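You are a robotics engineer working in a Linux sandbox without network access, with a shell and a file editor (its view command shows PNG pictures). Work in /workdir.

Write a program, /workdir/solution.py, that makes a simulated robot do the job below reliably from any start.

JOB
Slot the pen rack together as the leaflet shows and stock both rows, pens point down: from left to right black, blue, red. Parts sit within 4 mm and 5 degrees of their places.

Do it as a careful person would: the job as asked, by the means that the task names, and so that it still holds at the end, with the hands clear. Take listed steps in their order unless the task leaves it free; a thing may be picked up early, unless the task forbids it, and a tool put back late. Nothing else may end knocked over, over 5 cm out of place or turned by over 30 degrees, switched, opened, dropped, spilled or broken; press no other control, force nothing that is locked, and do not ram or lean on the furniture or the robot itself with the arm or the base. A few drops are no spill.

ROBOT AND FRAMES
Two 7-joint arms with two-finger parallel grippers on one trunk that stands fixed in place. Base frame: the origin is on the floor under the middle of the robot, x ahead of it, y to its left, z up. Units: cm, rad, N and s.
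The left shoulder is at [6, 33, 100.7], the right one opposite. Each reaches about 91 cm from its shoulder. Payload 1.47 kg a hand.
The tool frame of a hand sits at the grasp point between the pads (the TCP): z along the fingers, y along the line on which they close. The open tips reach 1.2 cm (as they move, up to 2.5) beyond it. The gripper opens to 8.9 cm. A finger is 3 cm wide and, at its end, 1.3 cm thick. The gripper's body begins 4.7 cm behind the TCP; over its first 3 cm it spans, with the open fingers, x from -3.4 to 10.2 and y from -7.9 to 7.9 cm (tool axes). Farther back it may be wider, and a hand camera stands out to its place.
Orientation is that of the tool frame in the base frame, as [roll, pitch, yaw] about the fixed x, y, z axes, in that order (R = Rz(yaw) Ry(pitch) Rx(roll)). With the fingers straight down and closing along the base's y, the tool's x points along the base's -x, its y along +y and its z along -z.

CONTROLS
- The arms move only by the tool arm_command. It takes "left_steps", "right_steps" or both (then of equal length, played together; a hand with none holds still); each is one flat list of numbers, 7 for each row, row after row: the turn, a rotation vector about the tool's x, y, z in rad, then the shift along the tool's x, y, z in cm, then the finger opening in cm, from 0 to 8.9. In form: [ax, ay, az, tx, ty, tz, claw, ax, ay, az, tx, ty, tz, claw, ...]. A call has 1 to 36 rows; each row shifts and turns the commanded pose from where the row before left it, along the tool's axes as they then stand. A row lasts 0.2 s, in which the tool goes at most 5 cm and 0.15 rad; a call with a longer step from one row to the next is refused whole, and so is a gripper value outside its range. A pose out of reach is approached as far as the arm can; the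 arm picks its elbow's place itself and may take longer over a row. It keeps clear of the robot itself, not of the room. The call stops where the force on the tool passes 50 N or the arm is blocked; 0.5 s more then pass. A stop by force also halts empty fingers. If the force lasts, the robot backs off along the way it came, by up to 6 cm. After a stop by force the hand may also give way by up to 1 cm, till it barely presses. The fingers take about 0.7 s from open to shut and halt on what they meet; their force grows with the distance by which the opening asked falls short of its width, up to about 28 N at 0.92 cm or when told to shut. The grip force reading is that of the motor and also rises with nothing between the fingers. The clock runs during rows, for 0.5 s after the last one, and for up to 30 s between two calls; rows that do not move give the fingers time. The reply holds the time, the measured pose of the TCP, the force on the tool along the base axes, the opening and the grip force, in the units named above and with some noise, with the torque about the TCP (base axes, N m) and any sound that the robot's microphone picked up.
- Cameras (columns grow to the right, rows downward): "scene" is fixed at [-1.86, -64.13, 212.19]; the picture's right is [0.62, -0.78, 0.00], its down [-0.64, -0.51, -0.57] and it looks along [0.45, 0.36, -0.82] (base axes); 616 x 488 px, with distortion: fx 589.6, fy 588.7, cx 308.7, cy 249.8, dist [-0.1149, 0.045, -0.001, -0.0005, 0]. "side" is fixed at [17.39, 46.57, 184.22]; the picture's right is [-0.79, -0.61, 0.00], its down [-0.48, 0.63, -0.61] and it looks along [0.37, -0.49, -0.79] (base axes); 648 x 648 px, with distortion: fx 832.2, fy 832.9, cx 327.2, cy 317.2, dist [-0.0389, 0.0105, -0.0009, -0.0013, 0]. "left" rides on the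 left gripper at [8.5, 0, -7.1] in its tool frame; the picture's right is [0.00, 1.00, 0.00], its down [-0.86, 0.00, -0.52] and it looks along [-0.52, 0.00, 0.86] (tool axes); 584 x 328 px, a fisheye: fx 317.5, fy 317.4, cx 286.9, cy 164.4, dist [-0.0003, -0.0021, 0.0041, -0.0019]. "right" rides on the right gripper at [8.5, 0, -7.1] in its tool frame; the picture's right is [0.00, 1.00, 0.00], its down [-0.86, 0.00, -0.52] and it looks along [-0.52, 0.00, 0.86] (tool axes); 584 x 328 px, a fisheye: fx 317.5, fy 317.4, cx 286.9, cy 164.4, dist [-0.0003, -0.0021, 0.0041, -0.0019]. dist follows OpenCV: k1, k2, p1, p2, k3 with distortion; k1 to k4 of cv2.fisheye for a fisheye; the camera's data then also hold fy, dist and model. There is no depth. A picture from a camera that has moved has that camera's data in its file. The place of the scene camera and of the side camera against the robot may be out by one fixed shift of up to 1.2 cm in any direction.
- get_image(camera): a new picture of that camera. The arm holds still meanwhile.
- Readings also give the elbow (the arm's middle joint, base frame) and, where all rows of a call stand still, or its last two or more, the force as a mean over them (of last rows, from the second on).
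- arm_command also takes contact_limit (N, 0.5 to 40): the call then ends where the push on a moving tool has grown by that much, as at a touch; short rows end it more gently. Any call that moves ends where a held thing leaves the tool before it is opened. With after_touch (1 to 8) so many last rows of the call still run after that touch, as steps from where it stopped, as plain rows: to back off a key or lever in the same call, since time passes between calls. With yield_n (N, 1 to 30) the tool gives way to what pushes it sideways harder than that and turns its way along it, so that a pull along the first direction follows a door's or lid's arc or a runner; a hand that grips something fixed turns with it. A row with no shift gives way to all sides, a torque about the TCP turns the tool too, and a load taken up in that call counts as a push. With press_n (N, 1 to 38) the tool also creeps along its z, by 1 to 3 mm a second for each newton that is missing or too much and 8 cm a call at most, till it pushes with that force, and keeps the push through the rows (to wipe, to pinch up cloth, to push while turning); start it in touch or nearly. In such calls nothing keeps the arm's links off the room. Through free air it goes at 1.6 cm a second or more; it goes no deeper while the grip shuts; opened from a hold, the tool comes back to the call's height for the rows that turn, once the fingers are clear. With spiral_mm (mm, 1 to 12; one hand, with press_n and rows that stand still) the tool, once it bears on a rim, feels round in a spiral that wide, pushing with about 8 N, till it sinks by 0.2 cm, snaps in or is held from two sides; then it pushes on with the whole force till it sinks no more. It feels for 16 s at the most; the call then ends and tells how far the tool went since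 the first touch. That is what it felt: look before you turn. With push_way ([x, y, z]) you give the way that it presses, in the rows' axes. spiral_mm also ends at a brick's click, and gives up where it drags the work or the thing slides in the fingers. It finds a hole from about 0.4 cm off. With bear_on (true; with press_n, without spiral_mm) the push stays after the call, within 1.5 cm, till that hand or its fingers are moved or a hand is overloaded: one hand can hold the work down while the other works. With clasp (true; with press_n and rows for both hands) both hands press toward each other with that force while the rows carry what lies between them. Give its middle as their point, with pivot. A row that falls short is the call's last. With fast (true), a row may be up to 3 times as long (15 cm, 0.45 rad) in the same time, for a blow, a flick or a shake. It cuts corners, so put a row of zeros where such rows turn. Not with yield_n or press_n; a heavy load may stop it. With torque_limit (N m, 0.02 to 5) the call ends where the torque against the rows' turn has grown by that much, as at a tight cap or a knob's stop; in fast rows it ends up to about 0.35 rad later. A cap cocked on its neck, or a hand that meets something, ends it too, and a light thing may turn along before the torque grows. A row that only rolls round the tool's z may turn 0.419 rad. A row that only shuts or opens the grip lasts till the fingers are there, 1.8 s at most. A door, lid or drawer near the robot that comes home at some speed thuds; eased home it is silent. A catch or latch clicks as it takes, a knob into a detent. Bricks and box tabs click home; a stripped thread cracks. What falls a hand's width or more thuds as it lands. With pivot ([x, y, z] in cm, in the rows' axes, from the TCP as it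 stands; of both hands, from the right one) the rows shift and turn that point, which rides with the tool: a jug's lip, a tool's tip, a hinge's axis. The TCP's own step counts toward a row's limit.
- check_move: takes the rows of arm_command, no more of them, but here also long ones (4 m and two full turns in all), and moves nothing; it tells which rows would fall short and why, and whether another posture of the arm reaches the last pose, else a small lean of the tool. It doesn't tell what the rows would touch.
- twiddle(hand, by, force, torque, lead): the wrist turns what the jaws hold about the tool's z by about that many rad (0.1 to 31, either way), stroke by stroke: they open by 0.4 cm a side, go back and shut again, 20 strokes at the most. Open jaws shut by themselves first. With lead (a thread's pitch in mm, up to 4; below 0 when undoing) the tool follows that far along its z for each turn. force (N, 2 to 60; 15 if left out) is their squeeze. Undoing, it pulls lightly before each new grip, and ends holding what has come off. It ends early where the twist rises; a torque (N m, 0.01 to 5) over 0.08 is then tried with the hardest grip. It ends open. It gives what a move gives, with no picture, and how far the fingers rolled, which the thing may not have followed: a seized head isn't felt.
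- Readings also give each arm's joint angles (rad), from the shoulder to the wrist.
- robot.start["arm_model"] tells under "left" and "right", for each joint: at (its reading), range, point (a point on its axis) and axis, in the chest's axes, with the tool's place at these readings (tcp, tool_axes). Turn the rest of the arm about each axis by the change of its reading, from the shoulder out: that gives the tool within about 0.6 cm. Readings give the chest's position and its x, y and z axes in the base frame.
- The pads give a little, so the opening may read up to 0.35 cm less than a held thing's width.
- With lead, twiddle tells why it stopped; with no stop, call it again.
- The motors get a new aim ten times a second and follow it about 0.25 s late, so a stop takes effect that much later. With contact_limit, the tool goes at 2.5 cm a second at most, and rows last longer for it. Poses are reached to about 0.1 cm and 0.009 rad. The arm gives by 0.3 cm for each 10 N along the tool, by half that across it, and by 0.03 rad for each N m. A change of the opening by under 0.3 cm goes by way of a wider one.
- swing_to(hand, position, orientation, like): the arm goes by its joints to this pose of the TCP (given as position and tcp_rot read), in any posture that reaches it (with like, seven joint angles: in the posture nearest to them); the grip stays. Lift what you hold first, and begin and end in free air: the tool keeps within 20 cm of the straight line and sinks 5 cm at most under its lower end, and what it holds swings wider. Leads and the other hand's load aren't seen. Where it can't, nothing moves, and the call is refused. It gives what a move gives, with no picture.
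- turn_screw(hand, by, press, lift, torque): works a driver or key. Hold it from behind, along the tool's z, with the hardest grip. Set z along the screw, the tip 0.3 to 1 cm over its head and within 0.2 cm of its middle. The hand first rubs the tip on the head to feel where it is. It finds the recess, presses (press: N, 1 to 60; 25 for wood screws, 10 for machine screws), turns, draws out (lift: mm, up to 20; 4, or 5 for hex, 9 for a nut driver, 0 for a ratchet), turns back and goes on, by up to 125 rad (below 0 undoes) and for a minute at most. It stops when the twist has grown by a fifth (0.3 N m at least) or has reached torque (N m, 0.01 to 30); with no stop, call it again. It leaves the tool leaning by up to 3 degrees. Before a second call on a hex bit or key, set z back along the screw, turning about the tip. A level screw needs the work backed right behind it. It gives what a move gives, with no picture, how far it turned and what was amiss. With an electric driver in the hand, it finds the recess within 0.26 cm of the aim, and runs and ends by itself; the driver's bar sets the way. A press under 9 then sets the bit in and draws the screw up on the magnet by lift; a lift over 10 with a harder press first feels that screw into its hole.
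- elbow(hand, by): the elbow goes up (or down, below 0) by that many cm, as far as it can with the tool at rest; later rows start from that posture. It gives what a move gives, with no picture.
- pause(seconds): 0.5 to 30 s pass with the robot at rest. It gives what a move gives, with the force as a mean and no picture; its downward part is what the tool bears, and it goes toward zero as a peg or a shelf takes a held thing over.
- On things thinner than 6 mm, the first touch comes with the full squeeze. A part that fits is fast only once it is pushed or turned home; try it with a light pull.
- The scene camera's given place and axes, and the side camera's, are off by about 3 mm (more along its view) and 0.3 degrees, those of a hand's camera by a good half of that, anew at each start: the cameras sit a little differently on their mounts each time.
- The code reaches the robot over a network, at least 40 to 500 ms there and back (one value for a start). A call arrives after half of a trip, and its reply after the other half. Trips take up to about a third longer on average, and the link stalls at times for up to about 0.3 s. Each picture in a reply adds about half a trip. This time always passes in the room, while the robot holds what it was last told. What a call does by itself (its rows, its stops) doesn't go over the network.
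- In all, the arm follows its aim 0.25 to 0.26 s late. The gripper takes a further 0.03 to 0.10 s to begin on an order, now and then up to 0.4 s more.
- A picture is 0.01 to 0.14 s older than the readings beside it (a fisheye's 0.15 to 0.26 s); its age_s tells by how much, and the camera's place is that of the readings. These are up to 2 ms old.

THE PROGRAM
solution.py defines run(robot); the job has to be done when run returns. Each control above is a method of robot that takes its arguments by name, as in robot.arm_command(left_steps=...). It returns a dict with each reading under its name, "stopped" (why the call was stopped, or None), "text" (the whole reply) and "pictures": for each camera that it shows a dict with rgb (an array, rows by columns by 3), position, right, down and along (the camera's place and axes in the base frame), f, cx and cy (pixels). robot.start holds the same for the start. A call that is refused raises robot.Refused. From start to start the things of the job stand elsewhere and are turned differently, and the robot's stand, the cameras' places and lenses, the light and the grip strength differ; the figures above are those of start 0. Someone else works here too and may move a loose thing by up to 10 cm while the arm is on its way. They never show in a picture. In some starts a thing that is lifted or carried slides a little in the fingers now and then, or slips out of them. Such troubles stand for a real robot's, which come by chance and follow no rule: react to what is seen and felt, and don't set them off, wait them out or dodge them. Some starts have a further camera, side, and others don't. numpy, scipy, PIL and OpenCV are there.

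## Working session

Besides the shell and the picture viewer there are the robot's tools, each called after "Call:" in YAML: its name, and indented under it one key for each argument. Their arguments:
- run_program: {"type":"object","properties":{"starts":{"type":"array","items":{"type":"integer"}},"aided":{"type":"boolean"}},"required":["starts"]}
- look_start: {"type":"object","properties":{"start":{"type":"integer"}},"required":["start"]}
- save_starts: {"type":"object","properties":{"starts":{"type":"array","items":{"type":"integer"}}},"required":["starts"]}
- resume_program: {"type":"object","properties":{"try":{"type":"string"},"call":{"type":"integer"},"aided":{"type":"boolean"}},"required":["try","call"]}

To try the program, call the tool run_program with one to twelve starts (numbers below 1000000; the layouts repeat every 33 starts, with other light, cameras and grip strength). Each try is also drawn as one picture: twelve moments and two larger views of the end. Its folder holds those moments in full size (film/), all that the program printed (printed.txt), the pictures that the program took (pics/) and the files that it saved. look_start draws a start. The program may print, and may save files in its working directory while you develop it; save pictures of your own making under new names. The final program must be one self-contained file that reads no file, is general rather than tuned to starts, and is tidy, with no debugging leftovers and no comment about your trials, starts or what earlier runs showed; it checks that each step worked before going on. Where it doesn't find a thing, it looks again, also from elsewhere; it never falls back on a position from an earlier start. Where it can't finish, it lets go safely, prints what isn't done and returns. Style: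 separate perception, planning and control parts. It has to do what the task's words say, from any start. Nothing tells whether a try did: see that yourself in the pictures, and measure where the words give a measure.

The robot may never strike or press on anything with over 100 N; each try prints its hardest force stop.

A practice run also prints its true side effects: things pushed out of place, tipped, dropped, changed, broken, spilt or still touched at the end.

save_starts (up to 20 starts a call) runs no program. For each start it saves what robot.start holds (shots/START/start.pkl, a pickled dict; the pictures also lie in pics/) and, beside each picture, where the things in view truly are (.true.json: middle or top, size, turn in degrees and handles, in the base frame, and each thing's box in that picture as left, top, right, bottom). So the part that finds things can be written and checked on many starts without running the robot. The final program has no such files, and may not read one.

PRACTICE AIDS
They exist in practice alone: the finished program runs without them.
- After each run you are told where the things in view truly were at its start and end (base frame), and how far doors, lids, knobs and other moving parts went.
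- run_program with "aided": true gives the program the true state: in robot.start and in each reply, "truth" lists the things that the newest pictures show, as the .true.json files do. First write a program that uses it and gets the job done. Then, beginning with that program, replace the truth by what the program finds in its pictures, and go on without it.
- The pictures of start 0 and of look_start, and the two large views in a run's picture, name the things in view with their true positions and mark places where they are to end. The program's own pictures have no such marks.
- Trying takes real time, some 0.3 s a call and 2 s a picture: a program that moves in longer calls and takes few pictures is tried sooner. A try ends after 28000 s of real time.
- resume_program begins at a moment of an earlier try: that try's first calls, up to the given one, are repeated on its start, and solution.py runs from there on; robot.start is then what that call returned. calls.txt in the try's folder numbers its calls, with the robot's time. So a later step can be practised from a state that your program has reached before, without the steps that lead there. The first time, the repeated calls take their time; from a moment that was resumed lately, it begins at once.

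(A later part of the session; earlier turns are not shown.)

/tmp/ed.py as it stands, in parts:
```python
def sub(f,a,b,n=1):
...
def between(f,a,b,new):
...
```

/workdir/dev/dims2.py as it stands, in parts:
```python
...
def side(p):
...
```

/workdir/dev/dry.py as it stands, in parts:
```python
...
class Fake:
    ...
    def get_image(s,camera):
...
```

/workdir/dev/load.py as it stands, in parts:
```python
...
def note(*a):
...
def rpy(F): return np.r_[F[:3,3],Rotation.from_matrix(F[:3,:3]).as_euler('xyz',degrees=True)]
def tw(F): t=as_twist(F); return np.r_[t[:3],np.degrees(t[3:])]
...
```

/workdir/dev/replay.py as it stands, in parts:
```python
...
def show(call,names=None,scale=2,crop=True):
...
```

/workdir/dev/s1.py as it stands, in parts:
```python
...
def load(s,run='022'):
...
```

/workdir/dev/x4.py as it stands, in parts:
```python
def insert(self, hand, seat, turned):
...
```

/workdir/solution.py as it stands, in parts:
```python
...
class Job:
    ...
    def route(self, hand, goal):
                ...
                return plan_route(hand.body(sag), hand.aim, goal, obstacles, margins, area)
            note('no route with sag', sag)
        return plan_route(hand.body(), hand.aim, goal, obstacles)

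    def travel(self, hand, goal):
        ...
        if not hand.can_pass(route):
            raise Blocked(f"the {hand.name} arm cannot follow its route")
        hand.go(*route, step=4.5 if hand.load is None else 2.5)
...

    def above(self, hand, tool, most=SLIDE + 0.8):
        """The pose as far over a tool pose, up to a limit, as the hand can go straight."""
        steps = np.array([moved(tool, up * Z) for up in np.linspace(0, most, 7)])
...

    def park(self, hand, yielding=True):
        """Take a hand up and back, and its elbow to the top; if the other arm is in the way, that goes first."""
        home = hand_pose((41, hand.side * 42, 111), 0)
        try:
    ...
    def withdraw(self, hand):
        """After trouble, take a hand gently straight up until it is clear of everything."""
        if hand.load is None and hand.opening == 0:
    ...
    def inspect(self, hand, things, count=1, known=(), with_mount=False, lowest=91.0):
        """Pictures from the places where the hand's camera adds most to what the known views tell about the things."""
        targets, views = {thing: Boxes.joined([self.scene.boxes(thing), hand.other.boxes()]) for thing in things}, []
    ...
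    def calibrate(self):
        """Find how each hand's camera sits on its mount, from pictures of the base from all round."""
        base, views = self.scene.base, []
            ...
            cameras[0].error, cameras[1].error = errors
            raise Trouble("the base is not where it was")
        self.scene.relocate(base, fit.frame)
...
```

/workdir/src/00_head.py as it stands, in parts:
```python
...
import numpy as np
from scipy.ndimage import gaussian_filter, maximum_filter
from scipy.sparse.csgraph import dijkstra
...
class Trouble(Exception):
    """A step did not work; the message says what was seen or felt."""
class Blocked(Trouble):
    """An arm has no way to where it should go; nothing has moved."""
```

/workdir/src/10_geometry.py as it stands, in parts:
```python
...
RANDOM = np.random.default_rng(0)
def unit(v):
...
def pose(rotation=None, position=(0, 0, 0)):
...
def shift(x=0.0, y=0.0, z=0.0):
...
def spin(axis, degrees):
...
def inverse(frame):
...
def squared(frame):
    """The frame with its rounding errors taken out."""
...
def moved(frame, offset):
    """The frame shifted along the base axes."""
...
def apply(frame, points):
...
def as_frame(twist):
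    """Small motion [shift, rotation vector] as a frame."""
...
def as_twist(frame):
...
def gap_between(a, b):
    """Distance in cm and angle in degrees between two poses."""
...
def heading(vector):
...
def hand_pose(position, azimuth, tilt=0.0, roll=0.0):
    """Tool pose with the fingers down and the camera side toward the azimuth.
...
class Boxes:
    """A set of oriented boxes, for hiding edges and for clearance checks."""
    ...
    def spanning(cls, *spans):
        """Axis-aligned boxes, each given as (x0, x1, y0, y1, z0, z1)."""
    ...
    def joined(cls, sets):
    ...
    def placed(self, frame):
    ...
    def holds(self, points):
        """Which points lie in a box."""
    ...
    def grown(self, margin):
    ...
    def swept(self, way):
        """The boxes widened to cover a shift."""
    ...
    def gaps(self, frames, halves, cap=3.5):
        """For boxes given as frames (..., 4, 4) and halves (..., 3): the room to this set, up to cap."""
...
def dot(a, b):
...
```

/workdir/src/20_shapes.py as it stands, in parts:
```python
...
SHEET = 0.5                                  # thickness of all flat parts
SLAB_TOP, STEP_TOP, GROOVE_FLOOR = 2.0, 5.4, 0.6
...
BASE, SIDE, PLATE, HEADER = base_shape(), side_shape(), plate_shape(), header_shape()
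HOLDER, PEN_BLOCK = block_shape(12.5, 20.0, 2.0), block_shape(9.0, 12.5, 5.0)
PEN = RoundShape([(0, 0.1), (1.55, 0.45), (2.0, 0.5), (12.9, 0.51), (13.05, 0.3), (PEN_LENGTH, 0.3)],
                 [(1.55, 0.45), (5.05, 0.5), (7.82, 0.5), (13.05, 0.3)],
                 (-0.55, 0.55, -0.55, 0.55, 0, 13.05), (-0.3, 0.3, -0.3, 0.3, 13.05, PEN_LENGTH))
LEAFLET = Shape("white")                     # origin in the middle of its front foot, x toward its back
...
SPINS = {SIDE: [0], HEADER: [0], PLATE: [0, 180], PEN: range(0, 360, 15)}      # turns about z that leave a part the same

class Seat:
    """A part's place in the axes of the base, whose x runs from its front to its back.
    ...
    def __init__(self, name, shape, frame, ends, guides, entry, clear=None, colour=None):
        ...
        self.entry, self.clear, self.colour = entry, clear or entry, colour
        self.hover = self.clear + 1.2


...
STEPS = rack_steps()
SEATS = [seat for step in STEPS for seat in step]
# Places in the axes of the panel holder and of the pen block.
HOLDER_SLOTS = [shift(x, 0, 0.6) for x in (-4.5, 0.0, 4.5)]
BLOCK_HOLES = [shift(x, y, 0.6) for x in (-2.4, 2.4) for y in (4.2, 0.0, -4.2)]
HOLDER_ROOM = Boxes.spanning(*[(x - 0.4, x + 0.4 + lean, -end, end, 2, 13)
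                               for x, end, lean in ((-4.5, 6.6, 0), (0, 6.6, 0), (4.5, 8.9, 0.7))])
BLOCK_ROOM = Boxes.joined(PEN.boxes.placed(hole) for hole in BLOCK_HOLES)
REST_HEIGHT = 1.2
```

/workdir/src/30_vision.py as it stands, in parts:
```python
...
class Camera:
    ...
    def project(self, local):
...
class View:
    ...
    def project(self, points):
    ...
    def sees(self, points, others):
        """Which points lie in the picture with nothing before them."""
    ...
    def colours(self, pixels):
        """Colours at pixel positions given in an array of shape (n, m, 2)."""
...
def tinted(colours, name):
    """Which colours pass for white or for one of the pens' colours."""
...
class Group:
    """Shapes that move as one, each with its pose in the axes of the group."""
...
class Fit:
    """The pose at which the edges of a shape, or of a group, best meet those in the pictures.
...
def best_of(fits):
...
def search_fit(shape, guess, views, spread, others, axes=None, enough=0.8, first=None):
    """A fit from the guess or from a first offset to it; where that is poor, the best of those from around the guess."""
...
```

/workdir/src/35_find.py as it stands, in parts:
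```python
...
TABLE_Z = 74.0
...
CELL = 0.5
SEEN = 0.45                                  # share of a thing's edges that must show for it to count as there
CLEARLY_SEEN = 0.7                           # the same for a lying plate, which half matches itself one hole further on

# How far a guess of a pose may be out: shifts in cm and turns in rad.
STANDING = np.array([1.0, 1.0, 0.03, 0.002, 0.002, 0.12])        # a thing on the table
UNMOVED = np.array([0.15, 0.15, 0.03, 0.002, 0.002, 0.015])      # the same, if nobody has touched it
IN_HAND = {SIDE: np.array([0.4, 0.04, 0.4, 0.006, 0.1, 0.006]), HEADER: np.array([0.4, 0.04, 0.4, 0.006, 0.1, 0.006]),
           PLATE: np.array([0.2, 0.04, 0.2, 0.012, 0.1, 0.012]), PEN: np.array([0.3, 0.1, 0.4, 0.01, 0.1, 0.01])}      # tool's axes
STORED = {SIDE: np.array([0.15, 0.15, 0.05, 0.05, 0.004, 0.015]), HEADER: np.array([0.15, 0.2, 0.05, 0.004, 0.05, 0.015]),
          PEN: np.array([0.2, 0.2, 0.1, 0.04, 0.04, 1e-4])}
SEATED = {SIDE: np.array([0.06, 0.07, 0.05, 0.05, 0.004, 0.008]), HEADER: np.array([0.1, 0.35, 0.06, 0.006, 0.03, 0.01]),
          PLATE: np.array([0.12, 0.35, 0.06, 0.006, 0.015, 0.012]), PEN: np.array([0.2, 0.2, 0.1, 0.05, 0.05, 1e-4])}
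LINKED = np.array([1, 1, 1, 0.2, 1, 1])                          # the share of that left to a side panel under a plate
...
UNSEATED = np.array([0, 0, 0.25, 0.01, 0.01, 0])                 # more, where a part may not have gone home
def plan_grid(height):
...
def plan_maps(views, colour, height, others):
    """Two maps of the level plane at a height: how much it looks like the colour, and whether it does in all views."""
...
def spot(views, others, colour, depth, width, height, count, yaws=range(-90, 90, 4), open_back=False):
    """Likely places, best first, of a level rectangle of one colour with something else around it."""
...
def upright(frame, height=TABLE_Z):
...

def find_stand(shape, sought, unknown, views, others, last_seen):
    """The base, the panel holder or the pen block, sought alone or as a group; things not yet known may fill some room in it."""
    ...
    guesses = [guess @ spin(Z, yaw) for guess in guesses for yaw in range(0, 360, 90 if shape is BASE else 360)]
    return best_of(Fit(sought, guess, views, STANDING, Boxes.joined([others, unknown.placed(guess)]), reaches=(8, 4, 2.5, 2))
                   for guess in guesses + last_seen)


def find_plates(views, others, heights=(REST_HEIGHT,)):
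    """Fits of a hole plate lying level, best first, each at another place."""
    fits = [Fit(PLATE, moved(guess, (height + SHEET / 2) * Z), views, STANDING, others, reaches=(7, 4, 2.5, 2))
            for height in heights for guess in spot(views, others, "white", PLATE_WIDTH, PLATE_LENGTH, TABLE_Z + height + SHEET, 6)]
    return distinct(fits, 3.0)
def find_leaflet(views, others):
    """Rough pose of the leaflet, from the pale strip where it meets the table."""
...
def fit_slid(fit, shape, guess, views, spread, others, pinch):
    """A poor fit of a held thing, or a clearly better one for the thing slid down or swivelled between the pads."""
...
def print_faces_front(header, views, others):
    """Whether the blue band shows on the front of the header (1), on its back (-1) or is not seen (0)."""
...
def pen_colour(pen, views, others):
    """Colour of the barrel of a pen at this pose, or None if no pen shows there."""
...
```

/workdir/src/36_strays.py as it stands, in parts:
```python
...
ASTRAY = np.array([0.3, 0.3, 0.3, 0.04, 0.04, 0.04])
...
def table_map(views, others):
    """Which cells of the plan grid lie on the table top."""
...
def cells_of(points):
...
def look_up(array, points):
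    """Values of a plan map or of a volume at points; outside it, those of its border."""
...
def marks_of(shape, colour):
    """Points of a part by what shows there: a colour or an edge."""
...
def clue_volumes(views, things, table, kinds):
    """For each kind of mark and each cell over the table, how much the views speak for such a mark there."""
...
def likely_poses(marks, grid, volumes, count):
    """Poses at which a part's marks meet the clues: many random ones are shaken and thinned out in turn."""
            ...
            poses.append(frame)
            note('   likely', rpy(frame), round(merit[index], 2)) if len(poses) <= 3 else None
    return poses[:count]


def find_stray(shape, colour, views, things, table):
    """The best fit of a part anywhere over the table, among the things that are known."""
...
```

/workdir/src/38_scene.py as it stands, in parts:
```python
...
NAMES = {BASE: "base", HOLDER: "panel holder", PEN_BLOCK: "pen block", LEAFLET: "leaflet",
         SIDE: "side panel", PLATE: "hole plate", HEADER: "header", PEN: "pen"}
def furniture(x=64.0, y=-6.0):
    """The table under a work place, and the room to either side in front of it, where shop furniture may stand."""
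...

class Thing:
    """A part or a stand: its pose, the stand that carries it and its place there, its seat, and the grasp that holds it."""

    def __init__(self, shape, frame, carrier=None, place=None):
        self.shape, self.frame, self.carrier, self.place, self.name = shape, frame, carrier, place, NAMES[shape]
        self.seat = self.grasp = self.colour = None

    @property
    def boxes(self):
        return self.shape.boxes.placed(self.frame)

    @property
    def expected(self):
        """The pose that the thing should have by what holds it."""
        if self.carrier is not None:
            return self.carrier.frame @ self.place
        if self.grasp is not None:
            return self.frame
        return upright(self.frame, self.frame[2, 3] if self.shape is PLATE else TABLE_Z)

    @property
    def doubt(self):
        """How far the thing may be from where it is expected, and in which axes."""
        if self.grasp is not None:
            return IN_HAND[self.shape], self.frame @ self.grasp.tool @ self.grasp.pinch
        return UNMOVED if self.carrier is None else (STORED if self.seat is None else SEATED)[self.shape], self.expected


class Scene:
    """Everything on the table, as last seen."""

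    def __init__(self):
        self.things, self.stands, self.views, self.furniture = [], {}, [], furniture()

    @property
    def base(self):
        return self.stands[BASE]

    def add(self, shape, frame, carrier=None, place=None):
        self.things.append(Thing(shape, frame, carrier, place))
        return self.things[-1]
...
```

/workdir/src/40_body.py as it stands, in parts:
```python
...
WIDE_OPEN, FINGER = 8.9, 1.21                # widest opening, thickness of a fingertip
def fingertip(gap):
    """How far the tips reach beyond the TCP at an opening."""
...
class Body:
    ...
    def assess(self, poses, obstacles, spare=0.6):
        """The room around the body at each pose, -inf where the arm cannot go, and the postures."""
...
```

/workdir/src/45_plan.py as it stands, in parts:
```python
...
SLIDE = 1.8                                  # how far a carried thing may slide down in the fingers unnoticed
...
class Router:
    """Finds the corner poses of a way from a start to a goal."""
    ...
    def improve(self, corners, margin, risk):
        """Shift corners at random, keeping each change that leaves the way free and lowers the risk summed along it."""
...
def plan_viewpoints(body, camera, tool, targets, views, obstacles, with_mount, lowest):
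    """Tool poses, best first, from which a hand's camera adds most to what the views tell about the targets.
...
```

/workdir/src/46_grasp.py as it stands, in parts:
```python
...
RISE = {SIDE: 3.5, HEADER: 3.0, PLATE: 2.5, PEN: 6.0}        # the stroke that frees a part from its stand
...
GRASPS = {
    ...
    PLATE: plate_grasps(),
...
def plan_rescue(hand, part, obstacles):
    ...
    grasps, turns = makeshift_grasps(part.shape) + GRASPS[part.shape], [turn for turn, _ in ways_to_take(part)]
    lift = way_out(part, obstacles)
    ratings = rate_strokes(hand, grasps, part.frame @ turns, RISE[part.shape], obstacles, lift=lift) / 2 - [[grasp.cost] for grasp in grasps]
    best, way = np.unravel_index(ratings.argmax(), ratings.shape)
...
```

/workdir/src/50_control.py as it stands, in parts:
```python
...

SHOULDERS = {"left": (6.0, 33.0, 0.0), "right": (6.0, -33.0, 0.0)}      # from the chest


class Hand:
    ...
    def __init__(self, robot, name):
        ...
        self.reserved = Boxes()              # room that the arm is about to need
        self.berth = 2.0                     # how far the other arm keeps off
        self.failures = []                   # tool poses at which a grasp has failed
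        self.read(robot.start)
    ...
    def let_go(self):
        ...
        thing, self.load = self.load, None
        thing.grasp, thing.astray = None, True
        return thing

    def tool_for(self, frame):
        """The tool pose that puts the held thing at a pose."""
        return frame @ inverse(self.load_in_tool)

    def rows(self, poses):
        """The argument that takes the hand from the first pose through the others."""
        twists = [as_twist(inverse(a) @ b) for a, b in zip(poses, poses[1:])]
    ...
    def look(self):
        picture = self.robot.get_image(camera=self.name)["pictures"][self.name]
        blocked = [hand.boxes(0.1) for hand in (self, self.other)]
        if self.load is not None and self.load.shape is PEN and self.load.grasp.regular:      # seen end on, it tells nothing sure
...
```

```bash
cd /workdir; cp -r src /tmp/src_bak_6; cat > /tmp/e1.py <<'EOF'
exec(open('/tmp/ed.py').read())
sub('00_head.py','from scipy.ndimage import gaussian_filter, maximum_filter','from scipy.ndimage import distance_transform_edt, gaussian_filter, maximum_filter')
sub('20_shapes.py','''class Seat:''','''def aligned(shape, frame, target):
    """Of the poses that leave a part as it is, the one nearest to the target."""
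    return min((frame @ spin(Z, angle) for angle in SPINS[shape]), key=lambda option: gap_between(option, target)[1])


def misfit(shape, frame, target):
    """A part's pose in the axes of the target, as a shift in cm and a turn in degrees."""
    error = as_twist(inverse(target) @ aligned(shape, frame, target))
    return error[:3], np.degrees(error[3:]) * [1, 1, shape is not PEN]


def sits(shape, frame, target):
    """Whether a part is all the way down at a place in a stand; a pen has play in its hole."""
    offset, angles = misfit(shape, frame, target)
    return (abs(offset) < ((0.9, 0.9, 0.6) if shape is PEN else (0.4, 0.6, 0.35))).all() and max(abs(angles)) < (12 if shape is PEN else 5)


class Seat:''')
sub('20_shapes.py','''HOLDER_SLOTS = [shift(x, 0, 0.6) for x in (-4.5, 0.0, 4.5)]
''','''HOLDER_SLOTS = [shift(x, 0, 0.6) for x in (-4.5, 0.0, 4.5)]
SLOT_TURNS = {SIDE: (90, -90), HEADER: (0, 180)}
''')
sub('35_find.py','''STORED = {SIDE''','''LOOSELY_HELD = np.array([0.5, 0.15, 0.5, 0.05, 0.2, 0.04])       # the same in a makeshift grasp
STORED = {SIDE''')
sub('35_find.py','''    fits = [Fit(PLATE, moved''','''    fits = [Fit(PLATE, moved''')
sub('35_find.py','''def find_plates(views, others, heights=(REST_HEIGHT,)):
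    """Fits of a hole plate lying level, best first, each at another place."""''','''def find_plates(views, others):
    """Fits of a hole plate lying level on its rest or on the table, best first, each at another place."""''')
sub('35_find.py','''            for height in heights for guess in spot(''','''            for height in (REST_HEIGHT, 0.0) for guess in spot(''')
sub('36_strays.py','''            note('   likely', rpy(frame), round(merit[index], 2)) if len(poses) <= 3 else None
''','')
between('36_strays.py','def find_stray(',None,'''def pen_agreement(pen, colour, views, others):
    """How many more points along a pen show its colour where they should, and only there, than don't."""
    heights, total = np.r_[0.2:1.3:0.15, 2.0:4.8:0.6, 5.6:7.5:0.6, 8.3:11.4:0.6, 11.6:12.8:0.15], 0
    points, coloured = apply(pen, np.outer(heights, Z)), (heights > 7.8) | (abs(heights - 3.3) < 1.7)
    for view in views:
        seen = view.sees(points, others) & (np.linalg.norm(np.cross(unit(view.pose[:3, 3] - points), pen[:3, 2]), axis=1) > 0.4)
        total += np.where(tinted(view.colours(view.project(points)[None])[0], colour) == coloured, 1, -1)[seen].sum()
    return total


def find_stray(shape, colour, views, things, table, hints):
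    """The best fit of a part anywhere over the table, among the things that are known; the hints are poses to try as well."""
    marks, others = marks_of(shape, colour), Boxes.joined(thing.boxes for thing in things)
    guesses = likely_poses(marks, *clue_volumes(views, things, table, list(marks)), 8)
    if shape is PEN:                         # it looks much the same when turned about its white band
        guesses = guesses[:4] + [guess @ shift(0, 0, 12.87) @ spin(X, 180) for guess in guesses[:4]]
    if shape is PLATE:
        guesses += [fit.frame for fit in find_plates(views, others)[:2]]
    fits = [Fit(shape, guess, views, 2 * ASTRAY, others, guess @ shift(*shape.middle), reaches=(8, 4, 2.5, 2)) for guess in guesses + hints]
    if shape is not PEN:
        return best_of(fits)
    fits = [fit for fit in fits if pen_colour(fit.frame, views, others) == colour]
    return max(fits, key=lambda fit: fit.evidence + pen_agreement(fit.frame, colour, views, others), default=None)


def facing_up(part, views, others):
    """The pose of a found part, with the header's print in front, a plate's z axis up and a pen's x axis up."""
    frame = part.frame
    if part.shape is HEADER and print_faces_front(frame, views, others) < 0:
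        return frame @ spin(Z, 180)
    if part.shape is PLATE and frame[2, 2] < 0:
        return frame @ spin(Y, 180)
    return frame @ spin(Z, heading(frame[2, :2])) if part.shape is PEN else frame


''')
between('38_scene.py','class Thing:',None,'''class Thing:
    """A part or a stand: its pose, the stand that carries it and its place there, its seat, and the grasp that holds it.

    A part that is astray may lie or lean in any attitude.
    """

    def __init__(self, shape, frame, carrier=None, place=None, colour=None, astray=False):
        self.shape, self.frame, self.carrier, self.place, self.colour, self.astray = shape, frame, carrier, place, colour, astray
        self.name, self.seat, self.grasp = NAMES[shape], None, None

    @property
    def kind(self):
        return self.shape, self.colour

    @property
    def boxes(self):
        return self.shape.boxes.placed(self.frame)

    @property
    def middle(self):
        return apply(self.frame, self.shape.middle)

    @property
    def on_table(self):
        """Whether the thing stands or lies level by itself."""
        return self.carrier is None and self.grasp is None and not self.astray

    @property
    def expected(self):
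        """The pose that the thing should have by what holds it."""
        if self.on_table:
            return upright(self.frame, self.frame[2, 3] if self.shape is PLATE else TABLE_Z)
        return self.frame if self.carrier is None else self.carrier.frame @ self.place

    @property
    def doubt(self):
        """How far the thing may be from where it is expected, and in which axes."""
        if self.grasp is not None:
            return IN_HAND[self.shape] if self.grasp.regular else LOOSELY_HELD, self.frame @ self.grasp.tool @ self.grasp.pinch
        if self.astray:
            return ASTRAY, self.frame @ shift(*self.shape.middle)
        return UNMOVED if self.carrier is None else (STORED if self.seat is None else SEATED)[self.shape], self.expected

    def lodge(self, stand, place, seat=None):
        self.carrier, self.place, self.seat, self.astray = stand, place, seat, False
        self.frame = aligned(self.shape, self.frame, self.expected)

    def dislodge(self):
        self.carrier, self.place, self.seat, self.astray = None, None, None, True


class Scene:
    """Everything on the table as last seen, and the parts that have gone from where they were."""

    def __init__(self):
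        self.things, self.gone, self.stands, self.furniture = [], [], {}, furniture()
        self.views = []                      # the latest pictures of the whole work place
        self.inland = None                   # plan map of the distance from the table's edge

    @property
    def base(self):
        return self.stands[BASE]

    def add(self, *arguments):
        self.things.append(Thing(*arguments))
        return self.things[-1]

    def strike_off(self, parts):
        self.things, self.gone = [thing for thing in self.things if thing not in parts], self.gone + parts

    def boxes(self, *without):
        return Boxes.joined(thing.boxes for thing in self.things if thing not in without)

    def obstacles(self, *without):
        """What an arm must keep clear of. A pen that leans in the rack gives way as far as upright."""
        return Boxes.joined([self.furniture] + [thing.shape.boxes.placed(thing.expected if thing.seat and thing.shape is PEN else thing.frame)
                                                for thing in self.things if thing not in without])

    def risk_at(self, points):
        """How bad it would be to drop a thing from these points."""
        return 4 + np.maximum(points[:, 2] - TABLE_Z, 0) + 2 * np.maximum(12 - look_up(self.inland, points), 0)

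    def loose(self, shape, colour=None):
        return [thing for thing in self.things if thing.kind == (shape, colour) and thing.seat is None]

    def missing(self, shape, colour=None):
        """How many parts of a kind are not accounted for."""
        return sum(seat.kind == (shape, colour) for seat in SEATS) - sum(thing.kind == (shape, colour) for thing in self.things)

    def carried_by(self, stand):
        return [thing for thing in self.things if thing.carrier is stand]

    def group(self, stand):
        return Group([(thing.shape, inverse(stand.frame) @ thing.frame) for thing in [stand] + self.carried_by(stand)])

    def home(self, seat):
        return self.base.frame @ seat.frame

    def part_in(self, seat):
        return next((thing for thing in self.things if thing.seat is seat), None)

    def open_seats(self):
        """The empty seats of the first step that is not done."""
        empty = ([seat for seat in step if self.part_in(seat) is None] for step in STEPS)
        return next((seats for seats in empty if seats), [])

    def bears(self, part):
        """Whether another part in the rack rests on this one."""
        return any(part.seat in other.seat.guides for other in self.carried_by(self.base))

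    def mouths(self, seat):
        """Where the openings for a part's ends now are."""
        points = apply(moved(seat.frame, seat.entry * Z), seat.ends)
        return np.array([apply(self.part_in(guide).frame @ inverse(guide.frame) if guide else self.base.frame, point)
                         for guide, point in zip(seat.guides, points)])

    def vacancies(self, shape, colour):
        """Free places for a kind of part, each as a stand, the place in it, and the seat if it is one."""
        places = [(self.base, seat.frame, seat) for seat in SEATS if seat.kind == (shape, colour)]
        places += [(self.stands[PEN_BLOCK], hole, None) for hole in BLOCK_HOLES if shape is PEN]
        places += [(self.stands[HOLDER], slot @ spin(Z, yaw), None) for slot in HOLDER_SLOTS for yaw in SLOT_TURNS.get(shape, ())]
        return [(stand, place, seat) for stand, place, seat in places
                if all(gap_between(place, part.place)[0] > 1.0 for part in self.carried_by(stand))]

    def bare_places(self):
        """Poses at which a plate could lie on the bare table."""
        bare, grid = plan_maps(self.views, "table", TABLE_Z, self.boxes())[1] > 0.3, plan_grid(TABLE_Z + SHEET / 2)
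        points = np.array(list(itertools.product(np.arange(-4, 4.1, 1.0), np.arange(-11, 11.1, 1.0), [0])))
        places = np.array([shift(*at) @ spin(Z, yaw) for at in grid[::5, ::5].reshape(-1, 3) for yaw in range(-80, 81, 20)])
        cells = cells_of(points @ places[:, :3, :3].transpose(0, 2, 1) + places[:, None, :3, 3])[..., :2]
        inside = ((cells >= 0) & (cells < bare.shape)).all((1, 2))
        places = places[inside][bare[cells[inside, :, 0], cells[inside, :, 1]].all(1)]
        return places[self.boxes().gaps(places, PLATE.boxes.halves[0]) > 2.0]

    # -------------------------------------------------- finding things

    def survey(self, views):
        """Bring the stands up to date from pictures from above; if no part is held, strike off the loose ones that don't show."""
        held = any(thing.grasp for thing in self.things)
        self.strike_off([thing for thing in self.things if thing.astray and not held])
        for shape, room in ((BASE, Boxes()), (HOLDER, HOLDER_ROOM), (PEN_BLOCK, BLOCK_ROOM)):
            if shape not in self.stands:
                self.find_stand(shape, room, views)
            elif self.measure(self.stands[shape], views) is False:
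                self.follow_stand(self.stands[shape], views)
        if not held:
            self.strike_off([part for part in self.things if part.shape in SPINS and part.seat is None
                             and (self.missing(*part.kind) < 0 or self.measure(part, views) is False)])
            self.map_table(views)

    def find_stand(self, shape, room, views):
        fit = find_stand(shape, shape, room, views, self.boxes())
        if fit is not None and not self.stands:           # the first find also shows how the cameras sit
            fit = Fit(shape, fit.frame, views, STANDING, reaches=(4, 2.5, 2), free=list({view.camera: 0 for view in views}))
        note('stand', NAMES[shape], fit and (rpy(fit.frame), fit.hits, fit.counts, round(fit.support, 2)))
        if fit is None or fit.support < SEEN:
            raise Trouble(f"the {NAMES[shape]} is not to be seen")
        if not self.stands:
            self.furniture = furniture(*fit.frame[:2, 3])
        self.stands[shape] = self.add(shape, fit.frame)

    def follow_stand(self, stand, views):
        """Find a stand that seems to have been moved. It may only be covered, so it stays if it shows nowhere else."""
        fit = find_stand(stand.shape, self.group(stand), Boxes(), views, self.boxes(stand, *self.carried_by(stand)))
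        note('follow', stand.name, fit and (rpy(fit.frame), fit.hits, fit.counts, round(fit.support, 2)))
        if fit is not None and fit.support > SEEN:
            self.relocate(stand, fit.frame)

    def map_table(self, views):
        """Find the leaflet, and the table top in front of it."""
        leaflet = next((thing for thing in self.things if thing.shape is LEAFLET), None)
        frame = find_leaflet(views, self.boxes(leaflet))
        if frame is None and leaflet is None:
            raise Trouble("the leaflet is not to be seen")
        leaflet = leaflet or self.add(LEAFLET, frame)
        leaflet.frame = leaflet.frame if frame is None else frame
        covered = Boxes.spanning((-0.5, 60, -23, 23, -1, 1)).placed(leaflet.frame).holds(plan_grid(TABLE_Z).reshape(-1, 3))
        table = table_map(views, self.boxes())
        self.views, self.inland = views, CELL * distance_transform_edt(table) * ~covered.reshape(table.shape)

    def find_plates(self, views):
        for fit in find_plates(views, self.boxes()) if self.missing(PLATE) else ():
            note('plate', rpy(fit.frame), fit.hits, fit.counts, round(fit.support, 2))
            if fit.support > CLEARLY_SEEN and self.missing(PLATE):
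                self.add(PLATE, fit.frame)

    def take_stock(self, stand, views):
        """Find anew what stands in the panel holder or in the pen block."""
        self.things = [thing for thing in self.things if thing.carrier is not stand]
        (self.find_panels if stand.shape is HOLDER else self.find_pens)(stand, views)

    def find_panels(self, holder, views):
        for shape, place, fit in sorted(find_panels(holder.frame, views, self.boxes()), key=lambda entry: -entry[2].evidence):
            note('slot', NAMES[shape], rpy(fit.frame), fit.hits, fit.counts, round(fit.support, 2))
            if fit.support > SEEN and self.missing(shape):
                facing = spin(Z, 180 * (shape is HEADER and print_faces_front(fit.frame, views, self.boxes()) < 0))
                self.add(shape, fit.frame @ facing, holder, place @ facing)

    def find_pens(self, block, views):
        pens = [self.add(PEN, block.frame @ hole, block, hole) for hole in BLOCK_HOLES]
        for pen in pens:
            fit = search_fit(PEN, pen.frame, views, STORED[PEN], self.boxes(pen), enough=0.5)
            pen.frame, pen.colour = fit.frame, pen_colour(fit.frame, views, self.boxes(pen))
            note('pen', pen.colour, rpy(fit.frame), fit.hits, fit.counts, round(fit.support, 2))
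            if pen.colour is None and fit.support < SEEN:
                self.things.remove(pen)

    def seek(self, shape, colour, views, suspects):
        """The likeliest pose of a missing part, as a stray that is not entered yet, and its support."""
        hints = [stand.frame @ place for stand, place, _ in self.vacancies(shape, colour)] + [part.frame for part in suspects]
        fit = find_stray(shape, colour, views, self.things, self.inland > 0, hints)
        note('seek', NAMES[shape], colour, len(views), fit and (rpy(fit.frame), fit.hits.sum(), fit.counts.sum(), round(fit.support, 2)))
        return (None, 0.0) if fit is None else (Thing(shape, fit.frame, colour=colour, astray=True), fit.support)

    def enter(self, part, views):
        """Add a part that has been found; it is astray unless it sits in a stand or is a plate that lies level."""
        part.frame = facing_up(part, views, self.boxes())
        for stand, place, seat in self.vacancies(*part.kind):
            if sits(part.shape, part.frame, stand.frame @ place):
                part.lodge(stand, place, seat)
        for level in (upright(part.frame, TABLE_Z + height + SHEET / 2) for height in (0.0, REST_HEIGHT) if part.shape is PLATE):
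            if (gap_between(part.frame, level) < (0.15, 1.2)).all():
                part.frame, part.astray = level, False
        self.things.append(part)
        note('FOUND', part.name, part.colour, rpy(part.frame), 'astray', part.astray, part.carrier and part.carrier.name, part.seat and part.seat.name)

    # -------------------------------------------------- measuring known things

    def relocate(self, thing, frame):
        """Give a thing a new pose; what it carries goes along."""
        change = frame @ inverse(thing.frame)
        for other in [thing] + self.carried_by(thing):
            other.frame = squared(change @ other.frame)

    def measure(self, thing, views, slack=0.0):
        """Bring the pose of a thing up to date; returns whether it shows there, or None if the views cannot tell."""
        fit = self.fit_standing(thing, views) if thing.on_table else self.fit_part(thing, views, slack)
        note('measure', thing.name, rpy(fit.frame), 'd', tw(inverse(thing.frame) @ fit.frame), fit.hits.sum(), fit.counts.sum(), round(fit.support, 2))
        if fit.support >= (CLEARLY_SEEN if thing.on_table and thing.shape is PLATE else SEEN):
            self.relocate(thing, fit.frame)
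            return True
        telling = fit.counts.sum() > (20 if thing.shape is PEN else 50) and (thing.seat is None or fit.support < HARDLY_SEEN)
        return False if telling else None

    def confirm(self, thing, views, needed=True):
        """Measure a thing; if it is not there, that is trouble."""
        if self.measure(thing, views) not in (True, needed or None):
            raise Trouble(f"the {thing.name} is not where it was")

    def confirm_loose(self, part, views):
        """Make sure of a part that is to be taken, and of the stand that it is in."""
        if part.carrier is not None:
            self.confirm(part.carrier, views, needed=False)
        self.confirm(part, views)
        colour = part.colour and pen_colour(part.frame, views, self.boxes(part))
        if colour not in (part.colour, None):
            part.colour = colour
            raise Trouble(f"the pen is {colour} after all")

    def measure_rack(self, views):
        """The base, and then the parts in it whose lean may have changed; returns False if the base does not show."""
        if self.measure(self.base, views) is False:
            return False
        for part in filter(None, map(self.part_in, STEPS[1] + STEPS[0])):
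            self.measure(part, views)
        return True

    def is_home(self, part, views):
        """Whether a part sits in its seat, for all that the views tell."""
        home = self.measure(part, views, UNSEATED) is not False and sits(part.shape, part.frame, self.home(part.seat))
        note('HOME', part.seat.name, home, *misfit(part.shape, part.frame, self.home(part.seat)))
        return home

    def fit_standing(self, thing, views):
        """A thing on the table is first sought together with what it carries."""
        group, others = self.group(thing), self.boxes(thing, *self.carried_by(thing))
        whole = Fit(group, thing.expected, views, UNMOVED, others)
        if whole.support < (0.8 if thing.shape is PLATE else 0.6):
            wider = search_fit(group, thing.expected, views, STANDING, others)
            whole = wider if wider.evidence > whole.evidence + 12 + 0.04 * whole.counts.sum() else whole
        if len(group.members) > 1:
            carried = Group(group.members[1:]).boxes.placed(whole.frame)
            alone = Fit(thing.shape, upright(whole.frame), views, UNMOVED / 2, Boxes.joined([others, carried]), reaches=(3, 2))
            whole.frame = alone.frame if alone.support > 0.6 and alone.counts.sum() > 60 else whole.frame
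        return whole

    def fit_part(self, part, views, slack):
        """A part in a hand, in a stand or astray; side panels under a plate lean as far as the plate is off to one side."""
        guess, (spread, axes), plates = part.expected, part.doubt, [self.part_in(seat) for seat in STEPS[1] if self.part_in(seat)]
        if part.shape is SIDE and part.seat and plates:
            _, aside, height = (inverse(self.base.frame) @ plates[-1].frame)[:3, 3]
            guess, spread = guess @ spin(X, math.degrees(-aside / (height - GROOVE_FLOOR))), spread * LINKED
        first = np.clip(as_twist(inverse(axes) @ part.frame @ inverse(guess) @ axes), -2 * spread, 2 * spread)
        others, enough = self.boxes(part), 0.55 if part.shape is PEN else 0.75
        fit = search_fit(part.shape, guess, views, spread + slack, others, axes, enough, first)
        return fit if part.grasp is None or fit.support > enough else fit_slid(fit, part.shape, guess, views, spread, others, axes)


''')
sub('20_shapes.py','''        self.hover = self.clear + 1.2
''','''        self.hover, self.kind = self.clear + 1.2, (shape, colour)
''')
sub('35_find.py','''SEEN = 0.45                                  # share of a thing's edges that must show for it to count as there
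''','''SEEN = 0.45                                  # share of a thing's edges that must show for it to count as there
HARDLY_SEEN = 0.3                            # below this, even a part that is known to have gone home counts as absent
''')
sub('35_find.py','def find_stand(shape, sought, unknown, views, others, last_seen):','def find_stand(shape, sought, unknown, views, others):')
sub('35_find.py','''reaches=(8, 4, 2.5, 2))
                   for guess in guesses + last_seen)''','''reaches=(8, 4, 2.5, 2))
                   for guess in guesses)''')
sub('46_grasp.py','''    lift = way_out(part, obstacles)
''','''    lift = way_out(part, obstacles) if part.astray else RISE[part.shape] * part.frame[:3, 2]
''')
sub('50_control.py','''        thing.grasp, thing.astray = None, True
        return thing
''','''        thing.grasp, thing.astray = None, True
        return thing

    def take_hold(self, part, grasp, frame):
        """Note that the fingers have closed on a part that stood at a pose; the pads have centred it between them."""
        offset = as_twist(inverse(self.tool @ grasp.pinch) @ frame @ grasp.tool @ grasp.pinch) * [1, 0, 1, 0, 1, 0]
        part.frame = self.tool @ grasp.pinch @ as_frame(offset) @ inverse(grasp.tool @ grasp.pinch)
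        part.carrier, part.grasp, part.astray, self.load = None, grasp, False, part
''')
EOF
python3 /tmp/e1.py
cat > src/47_order.py <<'EOF'
# ======================================================================
# Planning: what to take next
# ======================================================================

HANDY = 0.4                                  # the least rating of a transfer that can be relied on


class Planner:
    """Decides which part is taken next, by which hand, and where it goes."""

    def __init__(self, scene, hands):
        self.scene, self.hands = scene, hands

    def best_transfer(self, parts, goals, drop, extra=Boxes(), without=()):
        return max((plan_transfer(hand, part, goals, drop, Boxes.joined([extra, self.scene.obstacles(part, *without)]))
                    for part in parts for hand in self.hands), key=lambda transfer: transfer.rating)

    def any_transfer(self, parts, goals, drop):
        """The best transfer, or where that is poor a better way for the hands to get hold of one of the parts."""
        best = self.best_transfer(parts, goals, drop)
        rescues = [plan_rescue(hand, part, self.scene.obstacles(part)) for part in parts for hand in self.hands
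                   if best.rating < (0 if part.astray else -1)]
        return max([best] + rescues, key=lambda transfer: transfer.rating)

    def standing_sides(self):
        return Boxes.joined(SIDE.boxes.placed(self.scene.home(seat)) for seat in STEPS[0])

    def handy_places(self, plate, least=-np.inf):
        """Places on the bare table from which a plate can go to either seat once the side panels stand, and their costs."""
        places, grasps = self.scene.bare_places(), GRASPS[PLATE]
        later, ratings = Boxes.joined([self.standing_sides(), self.scene.obstacles(plate)]), np.full(len(places), -np.inf)
        for hand in self.hands if len(places) else ():
            placing = np.min([rate_strokes(hand, grasps, with_spins(PLATE, [self.scene.home(seat)]), seat.hover, later).max(1)
                              for seat in STEPS[1]], 0) / 2 - [grasp.cost for grasp in grasps]
            easy = np.argsort(-placing)[:12:3]
            taking = rate_strokes(hand, [grasps[index] for index in easy], with_spins(PLATE, places), RISE[PLATE], later)
            ratings = np.maximum(ratings, (taking / 2 + placing[easy, None]).reshape(len(easy), -1, 2).max((0, 2)))
        costs = sum(np.linalg.norm(places[:, :3, 3] - thing.middle, axis=1) for thing in (self.scene.base, plate)) / 70 - ratings
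        bar = max(least, min(HANDY + 0.15, ratings.max(initial=-np.inf) - 0.1))
        best = [index for index in np.argsort(costs) if ratings[index] > bar][:250]
        return places[best], costs[best]

    def destination(self, part, seat):
        """The goals for a part that is meant for a seat or else for the table, their costs, and the height to come down from."""
        if seat is not None:
            return [self.scene.home(seat)], [0.0], seat.hover
        places, costs = self.handy_places(part)
        if not len(places):
            raise Trouble(f"there is no room on the table for the {part.name}")
        return places, costs, RISE[PLATE]

    def plate_to_stage(self):
        """A transfer to a handier place for a plate that lies astray or that the side panels would put out of reach, or None."""
        for plate in sorted(self.scene.loose(PLATE), key=lambda plate: (not plate.astray, -plate.frame[0, 3])):
            rating = -np.inf if plate.astray else min(
                self.best_transfer([plate], [self.scene.home(seat)], seat.hover, self.standing_sides(), self.scene.loose(SIDE)).rating
                for seat in STEPS[1])
            note('later', rpy(plate.frame), round(rating, 2))
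            places = self.handy_places(plate, max(rating, HANDY) + 0.15 if rating > -np.inf else rating)[0] if rating < HANDY else ()
            if len(places):
                transfer = (self.any_transfer if plate.astray else self.best_transfer)([plate], places, RISE[PLATE])
                if transfer.rating > rating:
                    return transfer
        return None

    def next_transfer(self):
        """The transfer to make and the seat that it is for: plates that must make way, then strays, then for the hardest seat."""
        seats, options = self.scene.open_seats(), []
        staging = self.plate_to_stage() if seats == STEPS[0] else None
        if staging is not None:
            return staging, None
        for seat in seats:
            parts = self.scene.loose(*seat.kind)
            transfers = [self.any_transfer(some, [self.scene.home(seat)], seat.hover)
                         for some in ([part for part in parts if part.astray is astray] for astray in (True, False)) if some]
            transfers = [transfer for transfer in transfers if transfer.rating > -np.inf]
            if transfers:
                options.append(((not transfers[0].part.astray, transfers[-1].rating), transfers[0], seat))
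        if not options:
            raise Trouble(f"no part for the {seats[0].name} is to be seen within reach")
        return min(options, key=lambda option: option[0])[1:]


EOF
cat > src/55_arms.py <<'EOF'
# ======================================================================
# Control: getting about
# ======================================================================

class Arms:
    """Moves both hands among the things of the scene."""

    def __init__(self, robot, scene):
        self.scene, self.hands = scene, (Hand(robot, "left"), Hand(robot, "right"))
        self.hands[0].other, self.hands[1].other = self.hands[::-1]

    @property
    def loaded(self):
        """The hand that holds a part, or None."""
        return next((hand for hand in self.hands if hand.load is not None), None)

    def nearest(self, thing):
        return min(self.hands, key=lambda hand: np.linalg.norm(thing.middle - hand.shoulder))

    def obstacles(self, hand):
        return Boxes.joined([self.scene.obstacles(hand.load), hand.other.boxes().grown(hand.other.berth), hand.other.reserved])

    def route(self, hand, goal):
        """A load stays low over the work place, away from the table's edges, and with room under it to slide."""
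        obstacles, area = self.obstacles(hand), np.array([stand.middle for stand in self.scene.stands.values()])
        for sag, margins in ((SLIDE, (1.5, 0.8)), (SLIDE / 2, (0.8,)), (0, (0.8, 0.3))) if hand.load else ():
            router, hanging = Router(hand.body(sag), hand.aim, goal, obstacles), hand.tool[2, 3] - hand.load.boxes.lowest
            with contextlib.suppress(Blocked):
                return router.improve(*router.search(margins, area), lambda points: self.scene.risk_at(points - hanging * Z))
            note('no route with sag', sag)
        return Router(hand.body(), hand.aim, goal, obstacles).search((3.0, 1.8, 0.8, 0.3))[0]

    def travel(self, hand, goal):
        route = self.route(hand, goal)
        if not hand.can_pass(route):
            raise Blocked(f"the {hand.name} arm cannot follow its route")
        hand.go(*route, step=4.5 if hand.load is None else 2.5)
        hand.trim(0.7)
        note(hand.name[0], 'travel', len(route), rpy(hand.tool), 'q', hand.joints)

    def above(self, hand, tool, most=SLIDE + 0.8):
        """The pose as far over a tool pose, up to a limit, as the hand can go straight."""
        steps = np.array([moved(tool, up * Z) for up in np.linspace(0, most, 7)])
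        room = hand.body().assess(steps, self.obstacles(hand), 0.3)[0]
        return steps[max(0, np.cumprod(room > min(room[0] - 0.15, 0.3)).sum() - 1)]

    def park(self, hand, yielding=True):
        """Take a hand up and back, and its elbow to the top; if the other arm is in the way, that goes first."""
        home = hand_pose((41, hand.side * 42, 111), 0)
        try:
            if gap_between(hand.aim, home)[0] > 1.0:
                self.travel(hand, home)
        except Blocked:
            if not yielding:
                raise
            self.park(hand.other, False)
            self.travel(hand, home)
        if abs(hand.joints[2]) > 0.3 and hand.load is None:
            hand.swing(home)
            note('swung', hand.joints)

    def wake(self, hand):
        """Bring a hand from wherever it starts to above the table."""
        hand.opening = WIDE_OPEN
        above = moved(hand.aim, max(0, 111 - hand.aim[2, 3]) * Z)
        hand.go(above, pose(above[:3, :3], (50, hand.side * 30, 111)), step=4.5)
        hand.swing(hand_pose((63, hand.side * 19, 108), 0, 25))

    def withdraw(self, hand):
        """After trouble, take a hand gently straight up until it is clear of everything."""
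        if hand.load is None and hand.opening == 0:
            hand.grip(hand.gap + 0.3)
        steps = np.array([moved(hand.aim, up * Z) for up in np.arange(0, 9, 0.5)])
        room = hand.body().assess(steps, self.obstacles(hand), 0.1)[0]
        target = steps[np.minimum(room, 1.0).argmax()]
        if gap_between(hand.aim, target)[0] > 0.1:
            hand.feel(target, limit=8.0, step=0.3)


# ======================================================================
# Control: looking
# ======================================================================

FOUND = 0.6                                  # the support that a missing part must have after a close look


class Eyes:
    """Takes the hands' cameras to where they tell most, and keeps the scene up to date."""

    def __init__(self, arms):
        self.arms, self.scene, self.hands, self.acquainted = arms, arms.scene, arms.hands, False

    def overview(self, thorough):
        """Pictures of the whole work place, each time from a little elsewhere; a loaded hand joins in only to be thorough."""
        views = []
        for hand in self.hands:
            if hand.load is not None and not thorough:
                views.append(hand.look())
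                continue
            for x, y, azimuth, tilt in ((63, 19, 0, 25), (68, 31, -25, 48)):
                offset = RANDOM.uniform((-3, -1, 0), (1, 3, 3)) * (hand.pictures > 1) + 3 * Z * (hand.load is not None)
                with contextlib.suppress(Blocked):
                    self.arms.travel(hand, hand_pose(((x, y, 108) + offset) * [1, hand.side, 1], hand.side * azimuth, tilt))
                views.append(hand.look())
        return views

    def inspect(self, hand, things, count=1, known=(), with_mount=False, lowest=91.0):
        """Pictures from the places where the hand's camera adds most to what the known views tell about the things."""
        targets, views = {thing: Boxes.joined([self.scene.boxes(thing), hand.other.boxes()]) for thing in things}, []
        for _ in range(count):
            options = plan_viewpoints(hand.body(), hand.camera, hand.aim, targets, [*known, *views], self.arms.obstacles(hand), with_mount, lowest)
            for option in options[:12]:
                with contextlib.suppress(Blocked):
                    self.arms.travel(hand, option)
                    break
                note('blocked', rpy(option))
            views.append(hand.look())
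        return views

    def look_around(self, hands, things, count=2, known=(), **options):
        """Pictures of things by each of some hands in turn, with the other one out of the way."""
        views = []
        for hand in hands:
            self.arms.park(hand.other)
            views += self.inspect(hand, things, count, [*known, *views], **options)
        return views

    def survey(self, thorough):
        """Find out anew how everything stands."""
        views = self.overview(thorough)
        self.scene.survey(views)
        if not self.acquainted:
            self.get_acquainted(views)
        if self.arms.loaded is None:
            self.verify(self.scene.carried_by(self.scene.base), views)
            for kind in dict.fromkeys(seat.kind for seat in SEATS):
                while self.scene.missing(*kind) > 0 and self.search(kind, views):
                    pass

    def get_acquainted(self, views):
        """Find the parts where they are laid out, and how the cameras sit."""
        stores = [self.scene.stands[HOLDER], self.scene.stands[PEN_BLOCK]]
        self.scene.find_plates(views)
        for stand in stores:
            self.scene.take_stock(stand, views)
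        self.calibrate()
        for stand in stores:
            closer = views + self.look_around([self.arms.nearest(stand)], self.scene.carried_by(stand) or [stand], 2, views)
            self.scene.take_stock(stand, closer)
            self.scene.confirm(stand, closer)
        self.acquainted = True

    def calibrate(self):
        """Find how each hand's camera sits on its mount, from pictures of the base from all round."""
        base, cameras = self.scene.base, [hand.camera for hand in self.hands]
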